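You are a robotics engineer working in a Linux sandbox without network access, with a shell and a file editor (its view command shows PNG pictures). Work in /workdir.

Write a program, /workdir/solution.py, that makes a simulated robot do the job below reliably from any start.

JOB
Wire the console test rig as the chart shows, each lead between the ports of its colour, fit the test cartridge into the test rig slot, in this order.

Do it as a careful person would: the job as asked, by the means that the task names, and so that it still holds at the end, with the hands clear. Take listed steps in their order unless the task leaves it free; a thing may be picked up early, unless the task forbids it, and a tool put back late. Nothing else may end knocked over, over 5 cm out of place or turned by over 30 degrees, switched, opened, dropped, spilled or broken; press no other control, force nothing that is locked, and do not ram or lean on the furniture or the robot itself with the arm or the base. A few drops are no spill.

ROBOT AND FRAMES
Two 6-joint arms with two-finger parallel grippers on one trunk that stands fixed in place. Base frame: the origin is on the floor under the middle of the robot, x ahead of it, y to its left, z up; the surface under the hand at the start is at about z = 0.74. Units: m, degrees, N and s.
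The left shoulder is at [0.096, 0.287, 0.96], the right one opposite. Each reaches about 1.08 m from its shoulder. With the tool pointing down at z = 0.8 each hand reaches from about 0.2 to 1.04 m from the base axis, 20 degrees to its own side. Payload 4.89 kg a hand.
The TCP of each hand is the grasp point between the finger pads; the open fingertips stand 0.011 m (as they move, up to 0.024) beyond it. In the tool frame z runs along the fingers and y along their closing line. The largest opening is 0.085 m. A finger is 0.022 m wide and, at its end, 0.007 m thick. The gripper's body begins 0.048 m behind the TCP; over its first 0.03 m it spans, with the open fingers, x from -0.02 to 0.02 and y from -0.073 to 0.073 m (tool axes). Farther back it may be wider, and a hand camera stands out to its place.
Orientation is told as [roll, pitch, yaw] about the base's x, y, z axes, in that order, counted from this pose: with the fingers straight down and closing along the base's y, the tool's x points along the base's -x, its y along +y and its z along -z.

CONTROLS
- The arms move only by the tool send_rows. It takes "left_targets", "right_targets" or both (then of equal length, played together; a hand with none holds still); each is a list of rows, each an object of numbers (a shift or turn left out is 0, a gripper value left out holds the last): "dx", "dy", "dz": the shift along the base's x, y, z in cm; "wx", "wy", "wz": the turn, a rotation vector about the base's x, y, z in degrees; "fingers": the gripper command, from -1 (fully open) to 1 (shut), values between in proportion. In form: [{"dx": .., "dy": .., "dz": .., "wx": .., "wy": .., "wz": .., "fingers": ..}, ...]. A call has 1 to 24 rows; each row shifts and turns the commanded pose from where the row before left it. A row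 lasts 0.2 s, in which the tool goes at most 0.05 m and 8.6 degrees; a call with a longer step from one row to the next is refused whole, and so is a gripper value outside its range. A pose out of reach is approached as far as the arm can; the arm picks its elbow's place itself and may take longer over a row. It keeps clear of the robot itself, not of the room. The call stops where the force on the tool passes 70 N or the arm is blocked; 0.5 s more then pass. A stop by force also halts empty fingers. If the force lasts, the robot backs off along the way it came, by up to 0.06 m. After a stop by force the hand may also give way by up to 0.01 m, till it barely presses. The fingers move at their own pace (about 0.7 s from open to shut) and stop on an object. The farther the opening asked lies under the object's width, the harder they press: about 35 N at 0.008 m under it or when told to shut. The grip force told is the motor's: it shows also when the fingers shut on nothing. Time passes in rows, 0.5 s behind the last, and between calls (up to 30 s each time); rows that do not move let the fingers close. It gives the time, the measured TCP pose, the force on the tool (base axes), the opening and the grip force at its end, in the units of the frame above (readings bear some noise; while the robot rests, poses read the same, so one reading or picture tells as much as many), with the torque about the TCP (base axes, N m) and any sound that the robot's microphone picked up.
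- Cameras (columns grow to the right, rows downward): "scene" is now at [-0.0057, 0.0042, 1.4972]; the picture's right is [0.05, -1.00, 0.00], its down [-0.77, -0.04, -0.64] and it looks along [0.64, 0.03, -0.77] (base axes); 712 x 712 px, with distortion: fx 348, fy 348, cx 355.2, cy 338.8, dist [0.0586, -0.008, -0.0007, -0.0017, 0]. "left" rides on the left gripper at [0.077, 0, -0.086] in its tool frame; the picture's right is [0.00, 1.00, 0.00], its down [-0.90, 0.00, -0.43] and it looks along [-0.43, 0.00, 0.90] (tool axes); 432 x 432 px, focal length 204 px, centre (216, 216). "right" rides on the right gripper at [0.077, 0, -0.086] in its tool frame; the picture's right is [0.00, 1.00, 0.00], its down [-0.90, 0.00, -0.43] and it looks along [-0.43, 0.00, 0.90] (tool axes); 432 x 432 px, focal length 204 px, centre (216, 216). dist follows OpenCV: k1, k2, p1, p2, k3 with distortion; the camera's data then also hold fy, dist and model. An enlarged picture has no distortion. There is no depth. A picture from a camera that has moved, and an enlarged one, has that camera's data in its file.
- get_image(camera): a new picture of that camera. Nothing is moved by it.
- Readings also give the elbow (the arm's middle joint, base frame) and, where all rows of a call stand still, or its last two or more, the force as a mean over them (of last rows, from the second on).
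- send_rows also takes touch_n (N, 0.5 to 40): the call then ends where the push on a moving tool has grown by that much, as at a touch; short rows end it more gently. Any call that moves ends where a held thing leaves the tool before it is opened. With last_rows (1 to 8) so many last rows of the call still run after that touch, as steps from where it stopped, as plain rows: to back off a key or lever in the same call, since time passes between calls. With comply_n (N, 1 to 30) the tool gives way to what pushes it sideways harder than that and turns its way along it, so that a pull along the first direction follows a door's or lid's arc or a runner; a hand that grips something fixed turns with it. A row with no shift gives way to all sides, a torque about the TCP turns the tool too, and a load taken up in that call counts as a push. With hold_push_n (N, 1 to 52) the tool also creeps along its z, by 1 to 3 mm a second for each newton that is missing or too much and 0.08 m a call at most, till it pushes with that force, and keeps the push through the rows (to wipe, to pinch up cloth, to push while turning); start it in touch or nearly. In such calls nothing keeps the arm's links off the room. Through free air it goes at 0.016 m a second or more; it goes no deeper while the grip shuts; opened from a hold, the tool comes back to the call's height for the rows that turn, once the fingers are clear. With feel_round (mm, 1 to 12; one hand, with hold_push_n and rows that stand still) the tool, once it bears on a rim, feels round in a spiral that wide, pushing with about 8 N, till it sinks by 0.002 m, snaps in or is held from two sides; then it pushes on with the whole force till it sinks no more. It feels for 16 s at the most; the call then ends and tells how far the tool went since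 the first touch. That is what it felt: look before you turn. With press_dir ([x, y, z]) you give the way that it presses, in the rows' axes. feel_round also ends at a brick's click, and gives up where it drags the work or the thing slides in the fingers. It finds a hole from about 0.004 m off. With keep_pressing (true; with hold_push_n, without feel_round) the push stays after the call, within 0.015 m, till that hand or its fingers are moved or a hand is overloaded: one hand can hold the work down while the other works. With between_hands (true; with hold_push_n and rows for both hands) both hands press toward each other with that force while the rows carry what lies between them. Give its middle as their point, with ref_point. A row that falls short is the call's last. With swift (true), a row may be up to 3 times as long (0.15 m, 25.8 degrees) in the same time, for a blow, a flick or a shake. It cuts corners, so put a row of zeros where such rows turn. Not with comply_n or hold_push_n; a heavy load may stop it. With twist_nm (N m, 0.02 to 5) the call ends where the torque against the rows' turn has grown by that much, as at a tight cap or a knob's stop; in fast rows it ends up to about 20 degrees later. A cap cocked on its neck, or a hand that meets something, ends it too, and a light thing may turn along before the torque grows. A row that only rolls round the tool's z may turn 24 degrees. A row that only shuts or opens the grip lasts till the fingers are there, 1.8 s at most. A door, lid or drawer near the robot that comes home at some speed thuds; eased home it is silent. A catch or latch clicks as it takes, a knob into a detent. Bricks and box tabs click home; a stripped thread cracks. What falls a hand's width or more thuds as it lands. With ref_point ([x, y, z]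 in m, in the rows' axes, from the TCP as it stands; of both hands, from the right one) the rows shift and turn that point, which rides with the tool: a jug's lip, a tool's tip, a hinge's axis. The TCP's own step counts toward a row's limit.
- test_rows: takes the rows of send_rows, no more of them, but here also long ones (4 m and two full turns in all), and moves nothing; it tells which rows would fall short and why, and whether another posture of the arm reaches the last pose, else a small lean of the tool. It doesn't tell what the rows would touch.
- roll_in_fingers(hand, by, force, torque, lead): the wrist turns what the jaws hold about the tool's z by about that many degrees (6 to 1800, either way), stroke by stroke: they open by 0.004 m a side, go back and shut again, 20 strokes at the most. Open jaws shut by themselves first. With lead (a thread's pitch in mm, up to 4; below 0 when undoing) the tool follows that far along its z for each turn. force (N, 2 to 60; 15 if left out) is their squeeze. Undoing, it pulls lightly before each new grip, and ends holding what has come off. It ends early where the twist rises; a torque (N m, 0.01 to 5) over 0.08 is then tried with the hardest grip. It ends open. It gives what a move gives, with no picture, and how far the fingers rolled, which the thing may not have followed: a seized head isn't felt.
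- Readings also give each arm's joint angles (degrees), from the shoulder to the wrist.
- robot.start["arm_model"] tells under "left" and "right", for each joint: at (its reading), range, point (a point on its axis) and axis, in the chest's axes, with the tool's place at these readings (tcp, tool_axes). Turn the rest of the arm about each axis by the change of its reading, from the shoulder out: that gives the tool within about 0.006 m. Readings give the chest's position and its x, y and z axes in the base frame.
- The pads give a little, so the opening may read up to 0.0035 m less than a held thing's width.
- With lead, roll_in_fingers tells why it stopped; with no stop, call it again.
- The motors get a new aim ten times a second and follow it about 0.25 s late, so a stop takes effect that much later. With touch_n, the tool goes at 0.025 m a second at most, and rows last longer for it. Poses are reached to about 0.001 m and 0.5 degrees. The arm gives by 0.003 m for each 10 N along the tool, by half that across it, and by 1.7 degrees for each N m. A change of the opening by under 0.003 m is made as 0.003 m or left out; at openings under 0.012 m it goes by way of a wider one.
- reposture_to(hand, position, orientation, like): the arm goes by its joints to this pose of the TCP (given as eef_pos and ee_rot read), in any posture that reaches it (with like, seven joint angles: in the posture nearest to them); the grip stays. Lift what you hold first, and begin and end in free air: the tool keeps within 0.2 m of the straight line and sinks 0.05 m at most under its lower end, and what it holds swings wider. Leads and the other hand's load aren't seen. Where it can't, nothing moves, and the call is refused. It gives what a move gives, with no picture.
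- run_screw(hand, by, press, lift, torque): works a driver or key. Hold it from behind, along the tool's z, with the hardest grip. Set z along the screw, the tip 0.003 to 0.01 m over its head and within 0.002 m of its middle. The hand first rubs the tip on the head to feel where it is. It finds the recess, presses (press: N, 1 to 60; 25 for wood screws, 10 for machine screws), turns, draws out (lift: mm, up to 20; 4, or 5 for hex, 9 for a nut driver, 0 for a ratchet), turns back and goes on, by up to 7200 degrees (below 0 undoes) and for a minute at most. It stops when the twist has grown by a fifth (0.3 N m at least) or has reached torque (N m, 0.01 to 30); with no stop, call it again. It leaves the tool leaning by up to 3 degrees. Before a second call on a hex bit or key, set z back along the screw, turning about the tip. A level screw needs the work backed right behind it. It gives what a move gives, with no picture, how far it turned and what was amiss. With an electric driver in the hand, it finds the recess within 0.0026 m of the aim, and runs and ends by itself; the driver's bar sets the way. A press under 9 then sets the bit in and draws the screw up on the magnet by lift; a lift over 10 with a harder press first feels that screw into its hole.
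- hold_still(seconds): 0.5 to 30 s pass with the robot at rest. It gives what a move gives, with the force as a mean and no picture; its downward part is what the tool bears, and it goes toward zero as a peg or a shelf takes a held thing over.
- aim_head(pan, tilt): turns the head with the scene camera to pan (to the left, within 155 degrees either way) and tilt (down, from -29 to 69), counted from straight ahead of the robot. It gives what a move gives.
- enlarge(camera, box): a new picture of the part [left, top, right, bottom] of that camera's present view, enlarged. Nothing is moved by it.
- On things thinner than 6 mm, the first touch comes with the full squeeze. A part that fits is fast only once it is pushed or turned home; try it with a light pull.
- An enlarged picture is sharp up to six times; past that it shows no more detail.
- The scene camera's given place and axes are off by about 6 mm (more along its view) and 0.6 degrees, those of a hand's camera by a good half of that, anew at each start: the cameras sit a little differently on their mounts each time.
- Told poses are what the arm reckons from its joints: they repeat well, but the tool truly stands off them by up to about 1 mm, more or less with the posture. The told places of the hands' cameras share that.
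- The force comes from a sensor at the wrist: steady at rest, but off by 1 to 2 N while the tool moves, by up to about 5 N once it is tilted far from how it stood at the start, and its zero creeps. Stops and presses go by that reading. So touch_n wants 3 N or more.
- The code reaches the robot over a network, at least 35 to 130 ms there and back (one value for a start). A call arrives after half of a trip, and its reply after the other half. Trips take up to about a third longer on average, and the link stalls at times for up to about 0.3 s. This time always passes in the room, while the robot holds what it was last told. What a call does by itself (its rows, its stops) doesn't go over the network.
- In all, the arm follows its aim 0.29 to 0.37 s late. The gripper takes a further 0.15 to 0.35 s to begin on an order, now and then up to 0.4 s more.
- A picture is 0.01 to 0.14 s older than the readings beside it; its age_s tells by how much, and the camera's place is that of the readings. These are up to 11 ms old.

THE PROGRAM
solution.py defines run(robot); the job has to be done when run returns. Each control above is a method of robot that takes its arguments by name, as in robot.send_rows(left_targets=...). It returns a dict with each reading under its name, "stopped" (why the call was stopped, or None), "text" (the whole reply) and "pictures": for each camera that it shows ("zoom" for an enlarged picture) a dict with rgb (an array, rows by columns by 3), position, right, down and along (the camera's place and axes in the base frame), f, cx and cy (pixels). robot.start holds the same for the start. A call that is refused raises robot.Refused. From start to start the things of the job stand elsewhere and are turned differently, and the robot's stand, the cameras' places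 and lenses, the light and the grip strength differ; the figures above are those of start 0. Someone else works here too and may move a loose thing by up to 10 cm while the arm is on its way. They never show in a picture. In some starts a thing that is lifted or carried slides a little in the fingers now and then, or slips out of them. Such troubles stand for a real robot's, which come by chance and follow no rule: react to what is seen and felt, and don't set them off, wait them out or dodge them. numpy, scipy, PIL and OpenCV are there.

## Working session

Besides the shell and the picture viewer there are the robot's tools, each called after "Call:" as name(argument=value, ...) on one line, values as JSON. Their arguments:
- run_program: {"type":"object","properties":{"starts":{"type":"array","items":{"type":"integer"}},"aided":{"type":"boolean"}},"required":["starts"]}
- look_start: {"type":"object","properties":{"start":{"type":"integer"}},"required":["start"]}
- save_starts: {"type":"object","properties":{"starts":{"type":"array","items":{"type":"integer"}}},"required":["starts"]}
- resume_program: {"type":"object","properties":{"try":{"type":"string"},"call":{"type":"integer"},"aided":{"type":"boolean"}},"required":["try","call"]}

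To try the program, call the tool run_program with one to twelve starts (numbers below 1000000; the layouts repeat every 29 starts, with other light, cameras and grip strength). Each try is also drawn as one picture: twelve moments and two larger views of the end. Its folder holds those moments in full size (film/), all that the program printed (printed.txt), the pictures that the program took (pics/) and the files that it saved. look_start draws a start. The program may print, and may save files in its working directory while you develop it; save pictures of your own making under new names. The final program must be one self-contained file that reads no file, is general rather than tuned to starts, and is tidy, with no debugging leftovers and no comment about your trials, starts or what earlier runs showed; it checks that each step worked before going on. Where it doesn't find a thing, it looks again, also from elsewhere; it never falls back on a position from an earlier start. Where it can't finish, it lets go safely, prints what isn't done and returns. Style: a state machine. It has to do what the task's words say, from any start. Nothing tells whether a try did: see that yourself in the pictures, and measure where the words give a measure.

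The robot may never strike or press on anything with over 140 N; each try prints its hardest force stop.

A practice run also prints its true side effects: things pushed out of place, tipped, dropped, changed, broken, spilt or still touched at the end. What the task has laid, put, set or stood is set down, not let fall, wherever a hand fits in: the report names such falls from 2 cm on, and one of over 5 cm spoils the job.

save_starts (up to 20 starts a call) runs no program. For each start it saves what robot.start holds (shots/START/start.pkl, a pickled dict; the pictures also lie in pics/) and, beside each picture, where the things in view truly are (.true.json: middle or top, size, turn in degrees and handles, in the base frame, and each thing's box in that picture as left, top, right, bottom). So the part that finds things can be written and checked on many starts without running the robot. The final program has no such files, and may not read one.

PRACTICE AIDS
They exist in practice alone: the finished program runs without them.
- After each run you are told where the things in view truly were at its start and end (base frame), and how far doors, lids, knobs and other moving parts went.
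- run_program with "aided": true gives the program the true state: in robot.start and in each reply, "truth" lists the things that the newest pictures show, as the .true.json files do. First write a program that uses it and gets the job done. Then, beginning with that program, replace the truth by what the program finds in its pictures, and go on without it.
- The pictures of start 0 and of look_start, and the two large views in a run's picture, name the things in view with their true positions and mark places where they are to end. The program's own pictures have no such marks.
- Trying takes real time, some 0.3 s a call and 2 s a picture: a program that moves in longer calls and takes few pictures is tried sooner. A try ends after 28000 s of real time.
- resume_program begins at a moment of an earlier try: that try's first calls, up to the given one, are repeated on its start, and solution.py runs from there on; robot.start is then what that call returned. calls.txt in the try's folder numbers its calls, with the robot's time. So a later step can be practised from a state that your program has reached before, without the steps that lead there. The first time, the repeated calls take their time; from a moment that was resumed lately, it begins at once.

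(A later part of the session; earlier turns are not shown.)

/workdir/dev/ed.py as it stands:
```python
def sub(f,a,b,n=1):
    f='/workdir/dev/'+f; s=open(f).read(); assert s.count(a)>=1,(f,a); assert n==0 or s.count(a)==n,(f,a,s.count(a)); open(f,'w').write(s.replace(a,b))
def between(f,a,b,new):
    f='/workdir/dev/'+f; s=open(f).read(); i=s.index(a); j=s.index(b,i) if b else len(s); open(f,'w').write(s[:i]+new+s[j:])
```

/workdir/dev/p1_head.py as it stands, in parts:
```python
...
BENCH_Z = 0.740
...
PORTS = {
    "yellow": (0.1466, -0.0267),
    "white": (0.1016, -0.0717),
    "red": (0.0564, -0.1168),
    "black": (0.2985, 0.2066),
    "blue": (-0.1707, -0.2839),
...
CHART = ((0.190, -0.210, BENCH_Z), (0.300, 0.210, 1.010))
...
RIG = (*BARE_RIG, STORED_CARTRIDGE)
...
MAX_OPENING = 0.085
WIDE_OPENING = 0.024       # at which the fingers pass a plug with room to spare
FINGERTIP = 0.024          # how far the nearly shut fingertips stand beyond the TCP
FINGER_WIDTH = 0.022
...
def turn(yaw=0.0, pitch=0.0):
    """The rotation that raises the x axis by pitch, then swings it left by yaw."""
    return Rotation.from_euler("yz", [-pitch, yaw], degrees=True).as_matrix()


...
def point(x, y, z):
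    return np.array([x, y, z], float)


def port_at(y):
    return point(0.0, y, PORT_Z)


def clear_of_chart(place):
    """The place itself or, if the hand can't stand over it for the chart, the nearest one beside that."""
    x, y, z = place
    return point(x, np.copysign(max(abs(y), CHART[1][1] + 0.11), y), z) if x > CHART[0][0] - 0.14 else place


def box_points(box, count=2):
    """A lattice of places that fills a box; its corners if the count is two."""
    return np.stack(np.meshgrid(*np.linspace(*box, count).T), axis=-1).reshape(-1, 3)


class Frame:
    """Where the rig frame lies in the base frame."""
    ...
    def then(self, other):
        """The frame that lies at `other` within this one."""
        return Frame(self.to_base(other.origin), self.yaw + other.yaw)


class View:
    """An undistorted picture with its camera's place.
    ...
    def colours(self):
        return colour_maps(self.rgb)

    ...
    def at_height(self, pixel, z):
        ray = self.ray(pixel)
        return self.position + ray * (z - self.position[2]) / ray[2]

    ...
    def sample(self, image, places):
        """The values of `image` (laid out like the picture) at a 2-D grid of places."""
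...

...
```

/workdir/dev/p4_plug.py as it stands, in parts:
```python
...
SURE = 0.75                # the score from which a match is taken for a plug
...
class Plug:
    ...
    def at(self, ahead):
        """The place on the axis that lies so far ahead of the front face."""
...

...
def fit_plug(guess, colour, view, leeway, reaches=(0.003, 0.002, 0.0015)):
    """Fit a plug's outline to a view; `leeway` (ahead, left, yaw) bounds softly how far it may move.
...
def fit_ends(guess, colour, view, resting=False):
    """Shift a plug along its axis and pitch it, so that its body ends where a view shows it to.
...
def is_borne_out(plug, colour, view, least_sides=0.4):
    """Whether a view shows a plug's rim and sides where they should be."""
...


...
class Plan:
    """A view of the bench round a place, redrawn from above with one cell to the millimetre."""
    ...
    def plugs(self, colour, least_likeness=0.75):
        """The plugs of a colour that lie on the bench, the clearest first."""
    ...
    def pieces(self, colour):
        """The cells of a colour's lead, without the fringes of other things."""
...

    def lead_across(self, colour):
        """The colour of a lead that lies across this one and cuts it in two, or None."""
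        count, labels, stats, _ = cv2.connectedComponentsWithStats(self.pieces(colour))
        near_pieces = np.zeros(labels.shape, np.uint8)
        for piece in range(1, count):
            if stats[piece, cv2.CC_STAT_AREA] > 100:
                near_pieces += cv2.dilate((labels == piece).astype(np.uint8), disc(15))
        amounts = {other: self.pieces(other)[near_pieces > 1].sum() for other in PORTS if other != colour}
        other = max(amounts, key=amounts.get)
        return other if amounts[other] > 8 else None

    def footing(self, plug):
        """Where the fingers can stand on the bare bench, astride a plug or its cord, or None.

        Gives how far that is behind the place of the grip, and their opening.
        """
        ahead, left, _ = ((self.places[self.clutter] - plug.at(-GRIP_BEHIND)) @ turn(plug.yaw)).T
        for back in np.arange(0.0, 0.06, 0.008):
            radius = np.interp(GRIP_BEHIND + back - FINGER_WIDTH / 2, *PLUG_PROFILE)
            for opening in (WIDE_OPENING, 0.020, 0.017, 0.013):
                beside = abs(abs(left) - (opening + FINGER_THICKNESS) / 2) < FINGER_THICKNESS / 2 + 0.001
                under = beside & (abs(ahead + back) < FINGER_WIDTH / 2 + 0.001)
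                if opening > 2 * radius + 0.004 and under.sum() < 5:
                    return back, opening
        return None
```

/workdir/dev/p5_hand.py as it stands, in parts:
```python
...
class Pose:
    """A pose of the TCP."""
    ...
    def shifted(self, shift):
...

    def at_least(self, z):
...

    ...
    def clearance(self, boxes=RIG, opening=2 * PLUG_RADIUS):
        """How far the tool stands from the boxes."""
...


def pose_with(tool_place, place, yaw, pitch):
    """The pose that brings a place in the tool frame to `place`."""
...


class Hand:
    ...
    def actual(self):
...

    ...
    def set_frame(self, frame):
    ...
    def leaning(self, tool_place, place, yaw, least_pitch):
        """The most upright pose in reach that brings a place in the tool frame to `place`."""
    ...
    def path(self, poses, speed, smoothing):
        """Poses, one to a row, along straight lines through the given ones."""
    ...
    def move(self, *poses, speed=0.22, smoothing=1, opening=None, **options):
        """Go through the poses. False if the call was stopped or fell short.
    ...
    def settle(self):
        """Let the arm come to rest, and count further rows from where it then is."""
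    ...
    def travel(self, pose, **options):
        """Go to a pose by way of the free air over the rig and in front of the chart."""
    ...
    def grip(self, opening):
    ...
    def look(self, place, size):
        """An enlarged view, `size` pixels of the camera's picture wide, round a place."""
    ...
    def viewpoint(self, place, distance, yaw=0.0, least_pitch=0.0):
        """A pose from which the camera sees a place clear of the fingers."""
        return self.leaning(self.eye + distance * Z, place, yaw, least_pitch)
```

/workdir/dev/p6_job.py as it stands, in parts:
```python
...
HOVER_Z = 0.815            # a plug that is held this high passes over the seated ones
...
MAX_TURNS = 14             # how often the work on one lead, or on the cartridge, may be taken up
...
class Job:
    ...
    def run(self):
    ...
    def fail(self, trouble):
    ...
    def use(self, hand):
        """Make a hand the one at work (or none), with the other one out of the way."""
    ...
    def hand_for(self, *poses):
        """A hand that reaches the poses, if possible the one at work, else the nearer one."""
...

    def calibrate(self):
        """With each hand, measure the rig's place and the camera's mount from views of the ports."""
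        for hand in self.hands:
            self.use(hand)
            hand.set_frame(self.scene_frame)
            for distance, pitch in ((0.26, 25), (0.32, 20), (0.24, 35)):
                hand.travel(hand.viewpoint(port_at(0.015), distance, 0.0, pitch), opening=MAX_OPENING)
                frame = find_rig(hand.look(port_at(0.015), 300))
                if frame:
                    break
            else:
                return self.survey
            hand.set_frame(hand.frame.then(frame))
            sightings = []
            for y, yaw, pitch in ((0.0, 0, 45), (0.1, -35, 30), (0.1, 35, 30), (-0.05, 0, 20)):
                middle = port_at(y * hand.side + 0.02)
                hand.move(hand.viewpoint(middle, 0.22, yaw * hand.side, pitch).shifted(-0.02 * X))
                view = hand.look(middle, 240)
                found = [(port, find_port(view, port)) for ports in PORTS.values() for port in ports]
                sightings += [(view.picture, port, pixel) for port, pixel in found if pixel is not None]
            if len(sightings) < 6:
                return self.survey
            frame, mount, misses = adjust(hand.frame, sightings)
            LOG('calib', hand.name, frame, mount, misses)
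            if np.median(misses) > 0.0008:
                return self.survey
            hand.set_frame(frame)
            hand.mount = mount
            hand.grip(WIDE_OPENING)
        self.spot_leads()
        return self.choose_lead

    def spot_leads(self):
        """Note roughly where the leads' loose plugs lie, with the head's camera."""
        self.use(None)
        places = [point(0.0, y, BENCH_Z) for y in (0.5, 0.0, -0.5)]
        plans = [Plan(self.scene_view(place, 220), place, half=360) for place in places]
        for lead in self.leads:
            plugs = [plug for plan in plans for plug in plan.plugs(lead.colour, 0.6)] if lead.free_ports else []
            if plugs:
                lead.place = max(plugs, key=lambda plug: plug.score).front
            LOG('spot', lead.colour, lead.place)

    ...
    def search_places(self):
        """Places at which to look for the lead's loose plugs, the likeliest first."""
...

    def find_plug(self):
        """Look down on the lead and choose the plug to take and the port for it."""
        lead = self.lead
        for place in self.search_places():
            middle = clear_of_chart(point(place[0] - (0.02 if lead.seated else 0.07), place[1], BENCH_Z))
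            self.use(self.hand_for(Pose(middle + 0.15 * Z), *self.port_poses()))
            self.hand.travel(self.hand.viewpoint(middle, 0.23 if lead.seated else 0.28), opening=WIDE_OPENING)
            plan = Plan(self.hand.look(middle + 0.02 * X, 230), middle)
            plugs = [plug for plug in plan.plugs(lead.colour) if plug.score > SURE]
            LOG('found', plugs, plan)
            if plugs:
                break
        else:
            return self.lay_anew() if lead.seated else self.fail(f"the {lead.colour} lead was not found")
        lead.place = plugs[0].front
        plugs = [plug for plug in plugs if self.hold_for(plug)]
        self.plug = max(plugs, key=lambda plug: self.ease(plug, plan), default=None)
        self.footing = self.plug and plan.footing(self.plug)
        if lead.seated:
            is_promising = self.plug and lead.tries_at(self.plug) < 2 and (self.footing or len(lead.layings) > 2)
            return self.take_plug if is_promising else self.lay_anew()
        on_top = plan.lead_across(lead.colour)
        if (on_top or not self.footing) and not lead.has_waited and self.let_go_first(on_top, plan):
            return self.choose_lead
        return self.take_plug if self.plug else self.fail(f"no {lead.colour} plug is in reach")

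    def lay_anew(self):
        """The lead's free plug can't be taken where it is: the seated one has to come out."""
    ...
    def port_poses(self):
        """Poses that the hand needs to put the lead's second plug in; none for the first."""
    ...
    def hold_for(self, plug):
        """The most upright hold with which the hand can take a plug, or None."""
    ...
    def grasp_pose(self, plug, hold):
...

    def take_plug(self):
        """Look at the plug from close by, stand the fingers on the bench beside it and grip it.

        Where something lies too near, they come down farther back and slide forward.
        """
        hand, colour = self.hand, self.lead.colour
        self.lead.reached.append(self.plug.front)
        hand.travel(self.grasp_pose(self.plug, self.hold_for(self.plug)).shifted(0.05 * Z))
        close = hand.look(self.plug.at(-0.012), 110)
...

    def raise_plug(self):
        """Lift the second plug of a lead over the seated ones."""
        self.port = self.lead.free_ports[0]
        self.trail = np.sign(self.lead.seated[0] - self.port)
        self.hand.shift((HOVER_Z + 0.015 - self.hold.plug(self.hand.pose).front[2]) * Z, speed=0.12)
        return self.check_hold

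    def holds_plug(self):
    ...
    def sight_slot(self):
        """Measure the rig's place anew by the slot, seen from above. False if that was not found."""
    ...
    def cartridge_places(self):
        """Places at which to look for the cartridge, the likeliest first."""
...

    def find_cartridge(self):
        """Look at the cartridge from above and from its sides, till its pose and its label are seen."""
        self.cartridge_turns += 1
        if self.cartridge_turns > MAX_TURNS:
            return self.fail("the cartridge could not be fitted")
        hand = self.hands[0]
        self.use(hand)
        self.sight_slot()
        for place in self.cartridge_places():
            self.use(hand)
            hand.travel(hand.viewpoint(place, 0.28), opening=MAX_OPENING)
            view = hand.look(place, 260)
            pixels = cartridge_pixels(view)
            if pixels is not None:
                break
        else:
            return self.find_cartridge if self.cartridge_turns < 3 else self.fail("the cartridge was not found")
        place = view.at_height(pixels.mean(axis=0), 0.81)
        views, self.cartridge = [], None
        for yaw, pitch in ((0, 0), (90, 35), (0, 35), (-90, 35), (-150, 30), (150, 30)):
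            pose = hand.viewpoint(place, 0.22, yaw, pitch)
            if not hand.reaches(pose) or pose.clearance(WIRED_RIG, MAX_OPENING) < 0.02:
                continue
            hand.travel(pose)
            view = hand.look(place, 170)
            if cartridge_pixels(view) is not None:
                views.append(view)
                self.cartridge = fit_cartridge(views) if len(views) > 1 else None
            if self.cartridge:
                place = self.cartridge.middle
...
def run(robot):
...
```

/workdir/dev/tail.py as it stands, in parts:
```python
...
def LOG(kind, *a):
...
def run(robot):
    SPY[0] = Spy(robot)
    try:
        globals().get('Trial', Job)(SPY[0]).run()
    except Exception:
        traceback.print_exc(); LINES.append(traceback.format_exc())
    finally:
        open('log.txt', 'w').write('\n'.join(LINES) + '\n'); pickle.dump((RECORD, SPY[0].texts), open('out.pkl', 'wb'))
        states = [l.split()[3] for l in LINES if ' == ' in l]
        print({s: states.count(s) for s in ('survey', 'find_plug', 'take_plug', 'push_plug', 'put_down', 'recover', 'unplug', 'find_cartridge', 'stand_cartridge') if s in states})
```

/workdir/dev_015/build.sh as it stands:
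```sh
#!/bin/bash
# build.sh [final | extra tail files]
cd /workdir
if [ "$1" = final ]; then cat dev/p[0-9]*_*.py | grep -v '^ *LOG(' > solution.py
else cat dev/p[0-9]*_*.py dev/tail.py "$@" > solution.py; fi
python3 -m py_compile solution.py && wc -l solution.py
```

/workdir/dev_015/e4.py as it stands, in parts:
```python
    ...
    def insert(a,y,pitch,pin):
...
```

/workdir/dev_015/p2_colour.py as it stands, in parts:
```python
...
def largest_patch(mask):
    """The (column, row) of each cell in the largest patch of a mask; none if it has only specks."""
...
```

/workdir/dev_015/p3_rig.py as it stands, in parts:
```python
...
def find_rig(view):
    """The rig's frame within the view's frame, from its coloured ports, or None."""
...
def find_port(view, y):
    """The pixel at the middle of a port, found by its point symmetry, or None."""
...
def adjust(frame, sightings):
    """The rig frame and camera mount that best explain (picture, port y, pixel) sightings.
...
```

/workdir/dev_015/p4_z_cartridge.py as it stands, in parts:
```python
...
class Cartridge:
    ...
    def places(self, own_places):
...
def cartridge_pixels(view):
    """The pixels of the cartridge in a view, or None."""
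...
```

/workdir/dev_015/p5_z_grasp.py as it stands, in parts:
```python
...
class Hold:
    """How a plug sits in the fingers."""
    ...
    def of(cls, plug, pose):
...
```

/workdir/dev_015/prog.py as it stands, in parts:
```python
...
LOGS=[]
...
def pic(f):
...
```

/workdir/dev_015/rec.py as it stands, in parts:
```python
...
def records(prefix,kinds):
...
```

```bash
cd /workdir && grep -n "yellow" -A1 runs/019_start23/log.txt | cut -c1-220 | head -40; grep -n "spot\|calib " runs/019_start23/log.txt; ls runs/019_start23 | head; sed -n 1329p solution.py
```

```text
8: 34  55.2 spot yellow [0.1927 0.5053 0.746 ]
9- 34  55.2 spot black [-0.0093  0.5422  0.746 ]
--
113:162 292.8 == find_plug yellow right
114-165 301.0 found [] None
--
118:172 305.0 spot yellow [0.2952 0.4988 0.746 ]
119-172 305.0 spot black [-0.0095  0.5427  0.746 ]
--
121:174 311.5 == take_plug yellow left
122-176 313.7 close (0.320,0.418,0.7461 y-30 p0.3 s1.03) 1 1 err[ 1.8 -0.6 -0. ] dyaw -0.6 dpitch 0.3 (true 0)
--
125:180 320.7 == lay_lead yellow left
126:183 333.1 == check_hold yellow left
127-185 336.0 inhand moved [ 2.1 -0.   0. ] p 1.9 (-13.0) 1 1 err[ 3.2 -0.1 -1. ] dyaw -0.3 dpitch 2.0 (true -15) w 0.0125 port -0.0267 1
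128:185 336.0 == sight_port yellow left
129-187 339.1 port [-0.2 -0.3  0. ]
130:187 339.1 == push_plug yellow left
131-189 342.5 settle [-0.1 -0.3 -0.3] [-0.2 -0.3 -0.1]
--
133:193 349.1 == check_hold yellow left
134-195 352.1 inhand moved [-1.2 -0.   0.9] p 2.3 (-10.8) 1 1 err[ 2.4 -0.8 -0.7] dyaw -2.2 dpitch 1.2 (true -12) w 0.0125 port -0.0267 1
135:195 352.1 == sight_port yellow left
136-197 355.2 port [-0.4  0.3  0. ]
137:197 355.2 == push_plug yellow left
138-199 358.4 settle [1.  0.6 0.4] [0.2 0.  0. ]
--
142:202 371.5 == release_plug yellow left
143:204 374.3 == choose_lead yellow left
144:204 374.3 == find_plug yellow left
145-206 377.1 found ['(-0.091,0.190,0.7460 y69 p0.0 s1.07) room 0/24'] None
146:206 377.1 == take_plug yellow left
147-208 380.9 close (-0.091,0.190,0.7460 y69 p-0.0 s1.07) 1 1 err[ 0.7 -1.2 -0.1] dyaw -0.0 dpitch -0.0 (true 0)
--
150:212 386.6 == raise_plug yellow left
151:213 388.1 == check_hold yellow left
152-215 389.7 inhand moved [ 0.  -0.   0.1] p 0.2 (5.1) 1 1 err[-0.1  0.5 -1. ] dyaw 1.5 dpitch 0.1 (true 5) w 0.0119 port 0.1466 -1.0
153:215 389.7 == sight_port yellow left
154-217 392.7 port [ 0.3 -0.3  0. ]
155:217 392.7 == push_plug yellow left
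3: 14  22.9 calib left [ 0.7723  0.0184 -0.0001] 2.74 [-0.8  1.3 -3.9  3.2  0.  -2.5] 16 [0.1 0.3]
4: 26  47.3 calib right [ 0.7716  0.0188 -0.0003] 2.88 [-2.9  1.8  2.9 -2.5 -2.5 -1.9] 15 [0.2 0.4]
5: 34  55.2 spot blue [-0.0285 -0.5469  0.746 ]
6: 34  55.2 spot red [0.0071 0.5756 0.746 ]
7: 34  55.2 spot white [-0.1261 -0.4461  0.746 ]
8: 34  55.2 spot yellow [0.1927 0.5053 0.746 ]
9: 34  55.2 spot black [-0.0093  0.5422  0.746 ]
115:172 305.0 spot blue [-0.0868 -0.0051  0.746 ]
116:172 305.0 spot red [-0.0878  0.1137  0.746 ]
117:172 305.0 spot white [-0.0705  0.2187  0.746 ]
118:172 305.0 spot yellow [0.2952 0.4988 0.746 ]
119:172 305.0 spot black [-0.0095  0.5427  0.746 ]
calls.txt
film
film.png
log.txt
out.pkl
pics
printed.txt
solution.py
            hand.move(pose_with(self.hold.front, point(-0.045, self.port + 0.06 * side, HOVER_Z), 0.0, 20.0), speed=0.12)
```

```bash
cd /workdir && python3 - <<'E'
import glob,re,numpy as np
# first spotted place of each lead against the place at which its first plug was then found
for f in sorted(glob.glob('runs/01[5789]_start*/log.txt')):
    spot={}; done=set(); col=None
    for l in open(f):
        w=l.split()
        if len(w)<4: continue
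        if w[2]=='spot' and w[3] not in spot and 'None' not in l: spot[w[3]]=np.array([float(x) for x in re.search(r'\[(.*)\]',l)[1].split()])[:2]
        if w[2]=='==' and w[3]=='find_plug': col=w[4]
        if w[2]=='found' and col not in done:
            ps=np.array([[float(a),float(b)] for a,b in re.findall(r'\((\S+?),(\S+?),',l)])
            if len(ps):
                done.add(col)
                if col in spot:
                    d=np.linalg.norm(ps-spot[col],axis=1).min()
                    if d>0.02: print(f,col,round(d,3),spot[col],ps.tolist())
E
```

```text
runs/015_start0/log.txt yellow 0.088 [-0.0112  0.5801] [[0.069, 0.543], [0.046, 0.508]]
runs/015_start8/log.txt blue 0.055 [ 0.1674 -0.5425] [[0.166, -0.477], [0.201, -0.499]]
runs/017_start0/log.txt yellow 0.079 [-0.0007  0.5798] [[0.069, 0.542], [0.045, 0.507]]
runs/017_start21/log.txt white 0.061 [-0.0465 -0.4744] [[-0.071, -0.53], [0.023, -0.533]]
runs/017_start28/log.txt black 0.035 [-0.1116  0.4894] [[-0.127, 0.458], [-0.132, 0.446]]
runs/017_start5/log.txt white 0.03 [-0.0497 -0.4553] [[-0.05, -0.425]]
runs/018_start14/log.txt white 0.053 [ 0.0294 -0.463 ] [[0.078, -0.485], [0.048, -0.52]]
runs/018_start14/log.txt yellow 0.048 [0.2357 0.5751] [[0.279, 0.555], [0.263, 0.516]]
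runs/018_start2/log.txt yellow 0.035 [0.2692 0.4944] [[0.291, 0.438], [0.301, 0.479]]
runs/019_start14/log.txt blue 0.152 [-0.0188 -0.4234] [[0.105, -0.512]]
runs/019_start20/log.txt yellow 0.037 [0.1608 0.5196] [[0.174, 0.575], [0.193, 0.537]]
runs/019_start23/log.txt yellow 0.154 [0.1927 0.5053] [[0.341, 0.455], [0.32, 0.419]]
runs/019_start29/log.txt yellow 0.067 [-0.012   0.5407] [[0.07, 0.542], [0.046, 0.508]]
```

```bash
cd /workdir/dev && cat > t20.py <<'E'
from prog import *
import re
from multiprocessing import Pool
def one(run):
    d=run+'/pics/'
    sc=sorted(glob.glob(d+'*_scene.png'))
    z=[d+'%03d_zoom.png'%(int(os.path.basename(f)[:3])+1) for f in sc]
    frame=find_rig(View(pic(z[1]),Frame()))
    true={}; col=None
    for l in open(run+'/log.txt'):
        w=l.split()
        if len(w)<4: continue
        if w[2]=='==' and w[3]=='find_plug': col=w[4]
        if w[2]=='found' and col not in true:
            ps=np.array([[float(a),float(b)] for a,b in re.findall(r'\((\S+?),(\S+?),',l)])
            if len(ps): true[col]=ps
    plans=[Plan(View(pic(f),frame),point(0.08,y,BENCH_Z),half=360) for f,y in zip(z[2:5],(0.5,0,-0.5))]
    out=[]
    for c in true:
        LOGS.clear()
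        for p in plans: p.plugs(c,0.6)
        cands=[(l[2],l[5].score,np.linalg.norm(true[c]-l[5].front[:2],axis=1).min(),l[5].front[:2].round(2).tolist()) for l in LOGS if l[0]=='cand']
        if not cands: out.append((run[-11:],c,None)); continue
        a=max(cands,key=lambda k:k[0]); b=max(cands,key=lambda k:k[1])
        if a[2]>0.03 or b[2]>0.03: out.append((run[-11:],c,'by likeness',round(a[2],3),'by score',round(b[2],3),[(round(float(k[0]),2),round(float(k[1]),2),round(float(k[2]),2)) for k in cands]))
    return out
if __name__=='__main__':
    for o in Pool(6).map(one,sorted(glob.glob('/workdir/runs/01[789]_start*'))):
        for l in o: print(*l)
E
time python3 t20.py
```

```text
/017_start0 yellow by likeness 0.079 by score 0.079 [(0.99, 0.5, 0.08), (0.78, 0.43, 0.06), (0.74, 0.48, 0.06)]
017_start21 white by likeness 0.061 by score 0.061 [(1.01, 1.0, 0.06), (0.97, 0.99, 0.02), (0.69, 0.41, 0.03)]
017_start24 yellow by likeness 0.031 by score 0.006 [(1.01, 0.69, 0.03), (0.98, 0.99, 0.01), (0.88, 0.49, 0.04)]
017_start28 black by likeness 0.035 by score 0.035 [(0.97, 0.99, 0.03), (0.94, 0.98, 0.01)]
/017_start5 white by likeness 0.03 by score 0.03 [(0.68, 0.27, 0.89), (0.91, 0.97, 0.03), (0.89, 0.96, 0.08)]
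018_start11 yellow by likeness 0.038 by score 0.004 [(1.13, 0.72, 0.04), (1.05, 1.02, 0.0), (0.93, 0.44, 0.05)]
018_start14 blue by likeness 0.004 by score 0.164 [(0.97, 0.55, 0.0), (0.71, 0.43, 0.04), (0.61, 0.6, 0.16)]
018_start14 white by likeness 0.053 by score 0.053 [(0.9, 0.97, 0.05), (0.86, 0.95, 0.02), (0.63, 0.43, 0.19)]
018_start14 yellow by likeness 0.043 by score 0.048 [(0.84, 0.45, 0.04), (0.82, 0.5, 0.05), (0.78, 0.43, 0.12)]
018_start17 blue by likeness 0.042 by score 0.042 [(0.74, 0.91, 0.04), (0.72, 0.91, 0.0), (0.72, 0.44, 0.17)]
018_start17 yellow by likeness 0.034 by score 0.002 [(1.08, 0.64, 0.03), (1.04, 1.01, 0.0), (0.87, 0.44, 0.05), (0.97, 0.67, 0.03), (0.73, 0.43, 0.01)]
018_start18 white by likeness 0.169 by score 0.003 [(0.73, 0.42, 0.17), (0.72, 0.55, 0.17), (0.72, 0.91, 0.0)]
/018_start2 yellow by likeness 0.036 by score 0.035 [(0.88, 0.47, 0.04), (0.87, 0.6, 0.04), (0.79, 0.47, 0.02)]
019_start14 blue by likeness 0.024 by score 0.152 [(0.97, 0.55, 0.02), (0.71, 0.42, 0.02), (0.61, 0.6, 0.15)]
019_start14 yellow by likeness 0.047 by score 0.003 [(0.83, 0.51, 0.05), (0.82, 0.45, 0.04), (0.8, 0.93, 0.0)]
019_start17 yellow by likeness 0.031 by score 0.002 [(1.06, 0.71, 0.03), (1.03, 1.01, 0.0), (0.87, 0.44, 0.04), (0.95, 0.59, 0.03), (0.75, 0.44, 0.01)]
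019_start18 white by likeness 0.169 by score 0.003 [(0.73, 0.41, 0.17), (0.72, 0.91, 0.0), (0.72, 0.55, 0.17)]
019_start18 yellow by likeness 0.033 by score 0.008 [(0.96, 0.64, 0.03), (0.95, 0.97, 0.01), (0.9, 0.42, 0.04)]
019_start20 yellow by likeness 0.037 by score 0.037 [(1.04, 0.69, 0.04), (1.03, 0.63, 0.04), (0.86, 0.47, 0.01)]
019_start22 yellow by likeness 0.032 by score 0.003 [(1.0, 0.68, 0.03), (0.98, 0.99, 0.0), (0.87, 0.42, 0.04)]
019_start23 yellow by likeness 0.15 by score 0.154 [(0.85, 0.42, 0.15), (0.84, 0.55, 0.15), (0.81, 0.37, 0.12)]
019_start25 yellow by likeness 0.04 by score 0.005 [(0.83, 0.52, 0.04), (0.81, 0.58, 0.01), (0.8, 0.49, 0.15)]
019_start26 yellow by likeness 0.045 by score 0.006 [(0.86, 0.53, 0.05), (0.85, 0.46, 0.04), (0.8, 0.93, 0.01)]
019_start29 yellow by likeness 0.084 by score 0.067 [(0.96, 0.46, 0.08), (0.76, 0.49, 0.07), (0.72, 0.49, 0.06)]
real	0m42.037s
user	1m16.414s
sys	0m4.649s
```

```bash
cd /workdir/dev && cp -r ../dev ../dev_019 && python3 - <<'E'
from ed import *
sub('p5_hand.py','''        return self.leaning(self.eye + distance * Z, place, yaw, least_pitch)
''','''        return self.leaning(self.eye + distance * Z, place, yaw, least_pitch)

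    def overview(self, place, distance):
        """A viewpoint over a place, as upright and as near to the distance as the rig allows."""
        poses = [self.viewpoint(place, distance + more, 0.0, pitch)
                 for pitch, more in product((0.0, 15.0, 30.0, 45.0), (0.0, 0.04))]
        return next((pose for pose in poses if pose.clearance(RIG, MAX_OPENING) > 0.015), poses[-1])
''')
sub('p4_plug.py','''    def lead_across(self''','''    def way_on(self, colour):
        """Where a lead's cord runs out of the view, or None."""
        cord = self.places[tuple(largest_patch(self.pieces(colour)).T[::-1])]
        distances = np.linalg.norm(cord - self.places.mean(axis=(0, 1)), axis=1)
        return cord[distances.argmax()] if len(cord) > 150 and distances.max() > 0.1 else None

    def lead_across(self''')
sub('p6_job.py','places = [point(0.0, y, BENCH_Z) for y in (0.5, 0.0, -0.5)]','places = [point(0.08, y, BENCH_Z) for y in (0.5, 0.0, -0.5)]')
between('p6_job.py','    def find_plug(self):','        lead.place = plugs[0].front','''    def look_down(self, place):
        """A plan of the bench round a place, from a hand's camera."""
        middle = clear_of_chart(point(*place[:2], BENCH_Z))
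        self.use(self.hand_for(Pose(middle + 0.15 * Z), *self.port_poses()))
        self.hand.travel(self.hand.overview(middle, 0.23 if self.lead.seated else 0.28), opening=WIDE_OPENING)
        return Plan(self.hand.look(middle + 0.02 * X, 230), middle)

    def search_plans(self):
        """Plans of each likely place in turn, and of where the lead's cord runs from there."""
        for place in self.search_places():
            plan = self.look_down(place - (0.02 if self.lead.seated else 0.07) * X)
            yield plan
            farther = plan.way_on(self.lead.colour)
            if farther is not None:
                yield self.look_down(farther)

    def find_plug(self):
        """Look down on the lead till a loose plug is found, and choose the one to take."""
        lead = self.lead
        for plan in self.search_plans():
            plugs = [plug for plug in plan.plugs(lead.colour) if plug.score > SURE]
            LOG('found', plugs, plan)
            if plugs:
                break
        else:
            return self.lay_anew() if lead.seated else self.fail(f"the {lead.colour} lead was not found")
''')
between('p6_job.py','    def take_plug(self):','    def raise_plug','''    def sight_plug(self):
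        """Stand the hand over the plug and measure it from close by."""
        hand, colour = self.hand, self.lead.colour
        self.lead.reached.append(self.plug.front)
        hand.travel(self.grasp_pose(self.plug, self.hold_for(self.plug)).shifted(0.05 * Z))
        view = hand.look(self.plug.at(-0.012), 110)
        flat, _, _ = fit_plug(self.plug, colour, view, (0.003, 0.002, 4.0))
        fits = fit_ends(flat, colour, view, resting=True), flat
        plug = next((fit for fit in fits if is_borne_out(fit, colour, view) and self.hold_for(fit)), None)
        LOG('close', self.plug, plug or flat, plug is not None, plug is not flat, view)
        self.plug = plug
        return self.take_plug if plug else self.choose_lead

    def take_plug(self):
        """Stand the fingers on the bench beside the plug and grip it.

        Where something lies too near, they come down farther back and slide forward.
        """
        hand, plug = self.hand, self.plug
        pose = self.grasp_pose(plug, self.hold_for(plug))
        back, opening = self.footing or (0.0, NARROW_OPENING)
        if pose.shifted(-back * turn(plug.yaw)[:, 0]).clearance() < 0.003:
            back, opening = 0.0, NARROW_OPENING
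        landing = pose.shifted(-back * turn(plug.yaw)[:, 0])
        hand.move(landing.shifted(0.014 * Z), speed=0.12, opening=opening)
        hand.settle()
        hand.move(landing.shifted(0.008 * Z), landing.shifted(-0.004 * Z), speed=0.015, touch_n=4)
        if back:
            gliding_z = max(hand.actual.position[2], pose.position[2]) + 0.0005
            hand.move(landing.at_least(gliding_z))
            hand.grip(NARROW_OPENING + 0.001)
            hand.move(pose.at_least(gliding_z), speed=0.015, touch_n=10)
        hand.grip(0.0)
        self.hold = Hold.of(plug, hand.actual)
        self.hold.front[1] = 0.0
        self.pushes = 0
        LOG('gripped', plug, (back, opening), hand.actual.position - pose.position, hand.width, self.hold)
        if not self.holds_plug():
            return self.put_down
        return self.raise_plug if self.lead.seated else self.lay_lead

''')
sub('p6_job.py','return self.take_plug if is_promising','return self.sight_plug if is_promising')
sub('p6_job.py','return self.take_plug if self.plug else self.fail','return self.sight_plug if self.plug else self.fail')
sub('p1_head.py','''FINGERTIP = 0.024 ''','''NARROW_OPENING = 0.017     # at which they just pass it
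FINGERTIP = 0.024 ''')
sub('p4_plug.py','(WIDE_OPENING, 0.020, 0.017, 0.013)','(WIDE_OPENING, 0.020, NARROW_OPENING, 0.013)')
sub('p6_job.py','''            hand.move(pose_with(self.hold.front, point(-0.045, self.port + 0.06 * side, HOVER_Z), 0.0, 20.0), speed=0.12)
''','''            beside = point(-0.045, self.port + 0.06 * side, HOVER_Z)
            hand.move(pose_with(self.hold.front, beside, 0.0, 20.0), speed=0.12)
''')
between('p6_job.py','    def find_cartridge(self):','        views, self.cartridge = [], None','''    def find_cartridge(self):
        """Measure the slot, then look down on likely places till the cartridge is seen."""
        self.cartridge_turns += 1
        if self.cartridge_turns > MAX_TURNS:
            return self.fail("the cartridge could not be fitted")
        hand = self.hands[0]
        self.use(hand)
        self.sight_slot()
        for place in self.cartridge_places():
            self.use(hand)
            hand.travel(hand.overview(place, 0.28), opening=MAX_OPENING)
            view = hand.look(place, 260)
            pixels = cartridge_pixels(view)
            if pixels is not None:
                self.cartridge_place = view.at_height(pixels.mean(axis=0), 0.81)
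                return self.sight_cartridge
        return self.find_cartridge if self.cartridge_turns < 3 else self.fail("the cartridge was not found")

    def sight_cartridge(self):
        """Look at the cartridge from above and from its sides, till its pose and its label are seen."""
        hand, place = self.hand, self.cartridge_place
''')
E
sed -n '/def survey/,/def spot_leads/p' p6_job.py >/dev/null; python3 - <<'E'
import sys; sys.path.insert(0,'/workdir/dev')
from ed import *
between('p6_job.py','    def calibrate(self):','    def spot_leads','''    def calibrate(self):
        """With each hand, measure the rig's place and the camera's mount from views of the ports."""
        for hand in self.hands:
            self.use(hand)
            hand.set_frame(self.scene_frame)
            sightings = self.sight_ports() if self.sight_rig() else []
            if len(sightings) < 6:
                return self.survey
            frame, mount, misses = adjust(hand.frame, sightings)
            LOG('calib', hand.name, frame, mount, misses)
            if np.median(misses) > 0.0008:
                return self.survey
            hand.set_frame(frame)
            hand.mount = mount
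            hand.grip(WIDE_OPENING)
        self.spot_leads()
        return self.choose_lead

    def sight_rig(self):
        """Find the rig roughly with the hand's camera. False if it was not found."""
        hand, middle = self.hand, port_at(0.015)
        for distance, pitch in ((0.26, 25), (0.32, 20), (0.24, 35)):
            hand.travel(hand.viewpoint(middle, distance, 0.0, pitch), opening=MAX_OPENING)
            frame = find_rig(hand.look(middle, 300))
            if frame:
                hand.set_frame(hand.frame.then(frame))
                return True
        return False

    def sight_ports(self):
        """Sightings (picture, port y, pixel) of the ports from several sides."""
        hand, sightings = self.hand, []
        for y, yaw, pitch in ((0.0, 0, 45), (0.1, -35, 30), (0.1, 35, 30), (-0.05, 0, 20)):
            middle = port_at(y * hand.side + 0.02)
            hand.move(hand.viewpoint(middle, 0.22, yaw * hand.side, pitch).shifted(-0.02 * X))
            view = hand.look(middle, 240)
            found = [(port, find_port(view, port)) for ports in PORTS.values() for port in ports]
            sightings += [(view.picture, port, pixel) for port, pixel in found if pixel is not None]
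        return sightings

''')
sub('tail.py',"'find_plug', 'take_plug'","'find_plug', 'sight_plug', 'take_plug'")
E
cat > t21.py <<'E'
from rec import *
for r in records('019',('found',))+records('018',('found',)):
    if not r['plugs']:
        p=Plan(r['view'],r['middle']); w=p.way_on(r['colour']); print(r['run'],r['colour'],r['middle'][:2].round(2),None if w is None else w[:2].round(2))
E
python3 t21.py
```

```text
019_start23 yellow [0.12 0.51] [0.32 0.41]
019_start29 yellow [-0.12  0.21] None
019_start29 yellow [-0.12  0.21] None
018_start10 blue [-0.12 -0.05] [-0.06 -0.18]
018_start17 blue [0.15 0.5 ] None
018_start17 blue [-0.05  0.56] None
018_start17 blue [-0.25  0.54] None
018_start17 blue [-0.15  0.3 ] None
018_start17 blue [-0.15  0.08] None
018_start18 white [0.15 0.5 ] None
018_start18 white [-0.05  0.56] None
018_start18 white [-0.25  0.54] None
018_start18 white [-0.15  0.3 ] None
018_start18 white [-0.15  0.08] None
018_start18 white [ 0.15 -0.5 ] [ 0.35 -0.7 ]
018_start3 yellow [-0.12  0.21] [-0.08  0.09]
```

```bash
cd /workdir/dev && cat > t22.py <<'E'
from prog import *
for run in sorted(glob.glob('/workdir/runs/01[789]_start*')):
    d=run+'/pics/'
    sc=sorted(glob.glob(d+'*_scene.png'))
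    z=[d+'%03d_zoom.png'%(int(os.path.basename(f)[:3])+1) for f in sc]
    frame=find_rig(View(pic(z[1]),Frame()))
    out=[]
    for f,y in ((z[2],0.55),(z[4],-0.55)):
        v=View(pic(f),frame); xs=np.arange(-0.45,0.8,0.005)
        b=v.sample(v.colours['bench'],point(0,y,BENCH_Z)+xs[:,None,None]*X+np.linspace(-.05,.05,11)[None,:,None]*Y).mean(axis=1)>0.5
        out.append((xs[b].min().round(2),xs[b].max().round(2)))
    v=View(pic(z[2]),frame); ys=np.arange(0.3,1.0,0.005)
    b=v.sample(v.colours['bench'],point(0.1,0,BENCH_Z)+ys[:,None,None]*Y+np.linspace(-.05,.05,11)[None,:,None]*X).mean(axis=1)>0.5
    print(run[-11:],np.array(out).tolist(),ys[b].max().round(2),frame.origin.round(2),round(frame.yaw))
E
python3 t22.py | awk 'NR%2'
```

```text
/017_start0 [[-0.23, 0.35], [-0.3, 0.36]] 0.62 [0.78 0.02 0.  ] -1
017_start13 [[-0.19, 0.38], [-0.23, 0.33]] 0.59 [0.66 0.01 0.  ] 2
017_start24 [[-0.23, 0.35], [-0.2, 0.39]] 0.61 [ 0.62 -0.1   0.  ] -2
017_start28 [[-0.45, 0.38], [-0.28, 0.39]] 0.61 [0.77 0.1  0.  ] -1
/017_start5 [[-0.2, 0.39], [-0.2, 0.39]] 0.64 [ 0.56 -0.04  0.  ] -1
/017_start8 [[-0.25, 0.33], [-0.24, 0.49]] 0.63 [0.63 0.03 0.  ] -8
018_start10 [[-0.23, 0.34], [-0.15, 0.42]] 0.61 [0.6  0.04 0.  ] -4
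018_start12 [[-0.21, 0.37], [-0.22, 0.35]] 0.61 [0.63 0.06 0.  ] 0
018_start15 [[-0.22, 0.36], [-0.24, 0.34]] 0.61 [0.74 0.04 0.  ] 1
018_start17 [[-0.24, 0.34], [-0.36, 0.34]] 0.61 [ 0.6 -0.1  0. ] 1
018_start19 [[-0.22, 0.35], [-0.2, 0.43]] 0.61 [ 0.69 -0.01  0.  ] -4
/018_start3 [[-0.2, 0.39], [-0.23, 0.36]] 0.61 [ 0.64 -0.05  0.  ] 1
019_start12 [[-0.21, 0.37], [-0.22, 0.35]] 0.61 [0.63 0.06 0.  ] 0
019_start17 [[-0.24, 0.34], [-0.36, 0.34]] 0.61 [ 0.6 -0.1  0. ] 1
019_start19 [[-0.22, 0.35], [-0.2, 0.43]] 0.61 [ 0.69 -0.01  0.  ] -4
019_start22 [[-0.19, 0.39], [-0.24, 0.38]] 0.6 [0.64 0.01 0.  ] 1
019_start25 [[-0.22, 0.36], [-0.15, 0.43]] 0.62 [ 0.65 -0.02  0.  ] -3
019_start29 [[-0.24, 0.35], [-0.22, 0.36]] 0.63 [0.79 0.02 0.  ] -1
```

```bash
cd /workdir/dev && python3 - <<'E'
from ed import *
between('p1_head.py','def clear_of_chart','def box_points','''def open_place(place):
    """The nearest place on the bench over which a hand can stand clear of the chart and the wall."""
    x, y = np.clip(place[:2], (-0.25, -0.62), (0.22, 0.62))
    if x > CHART[0][0] - 0.14:
        y = np.copysign(max(abs(y), CHART[1][1] + 0.11), y)
    return point(x, y, BENCH_Z)


''')
sub('p6_job.py','clear_of_chart(point(*place[:2], BENCH_Z))','open_place(place)')
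E
cd .. && dev/build.sh
```

```text
1706 solution.py
```

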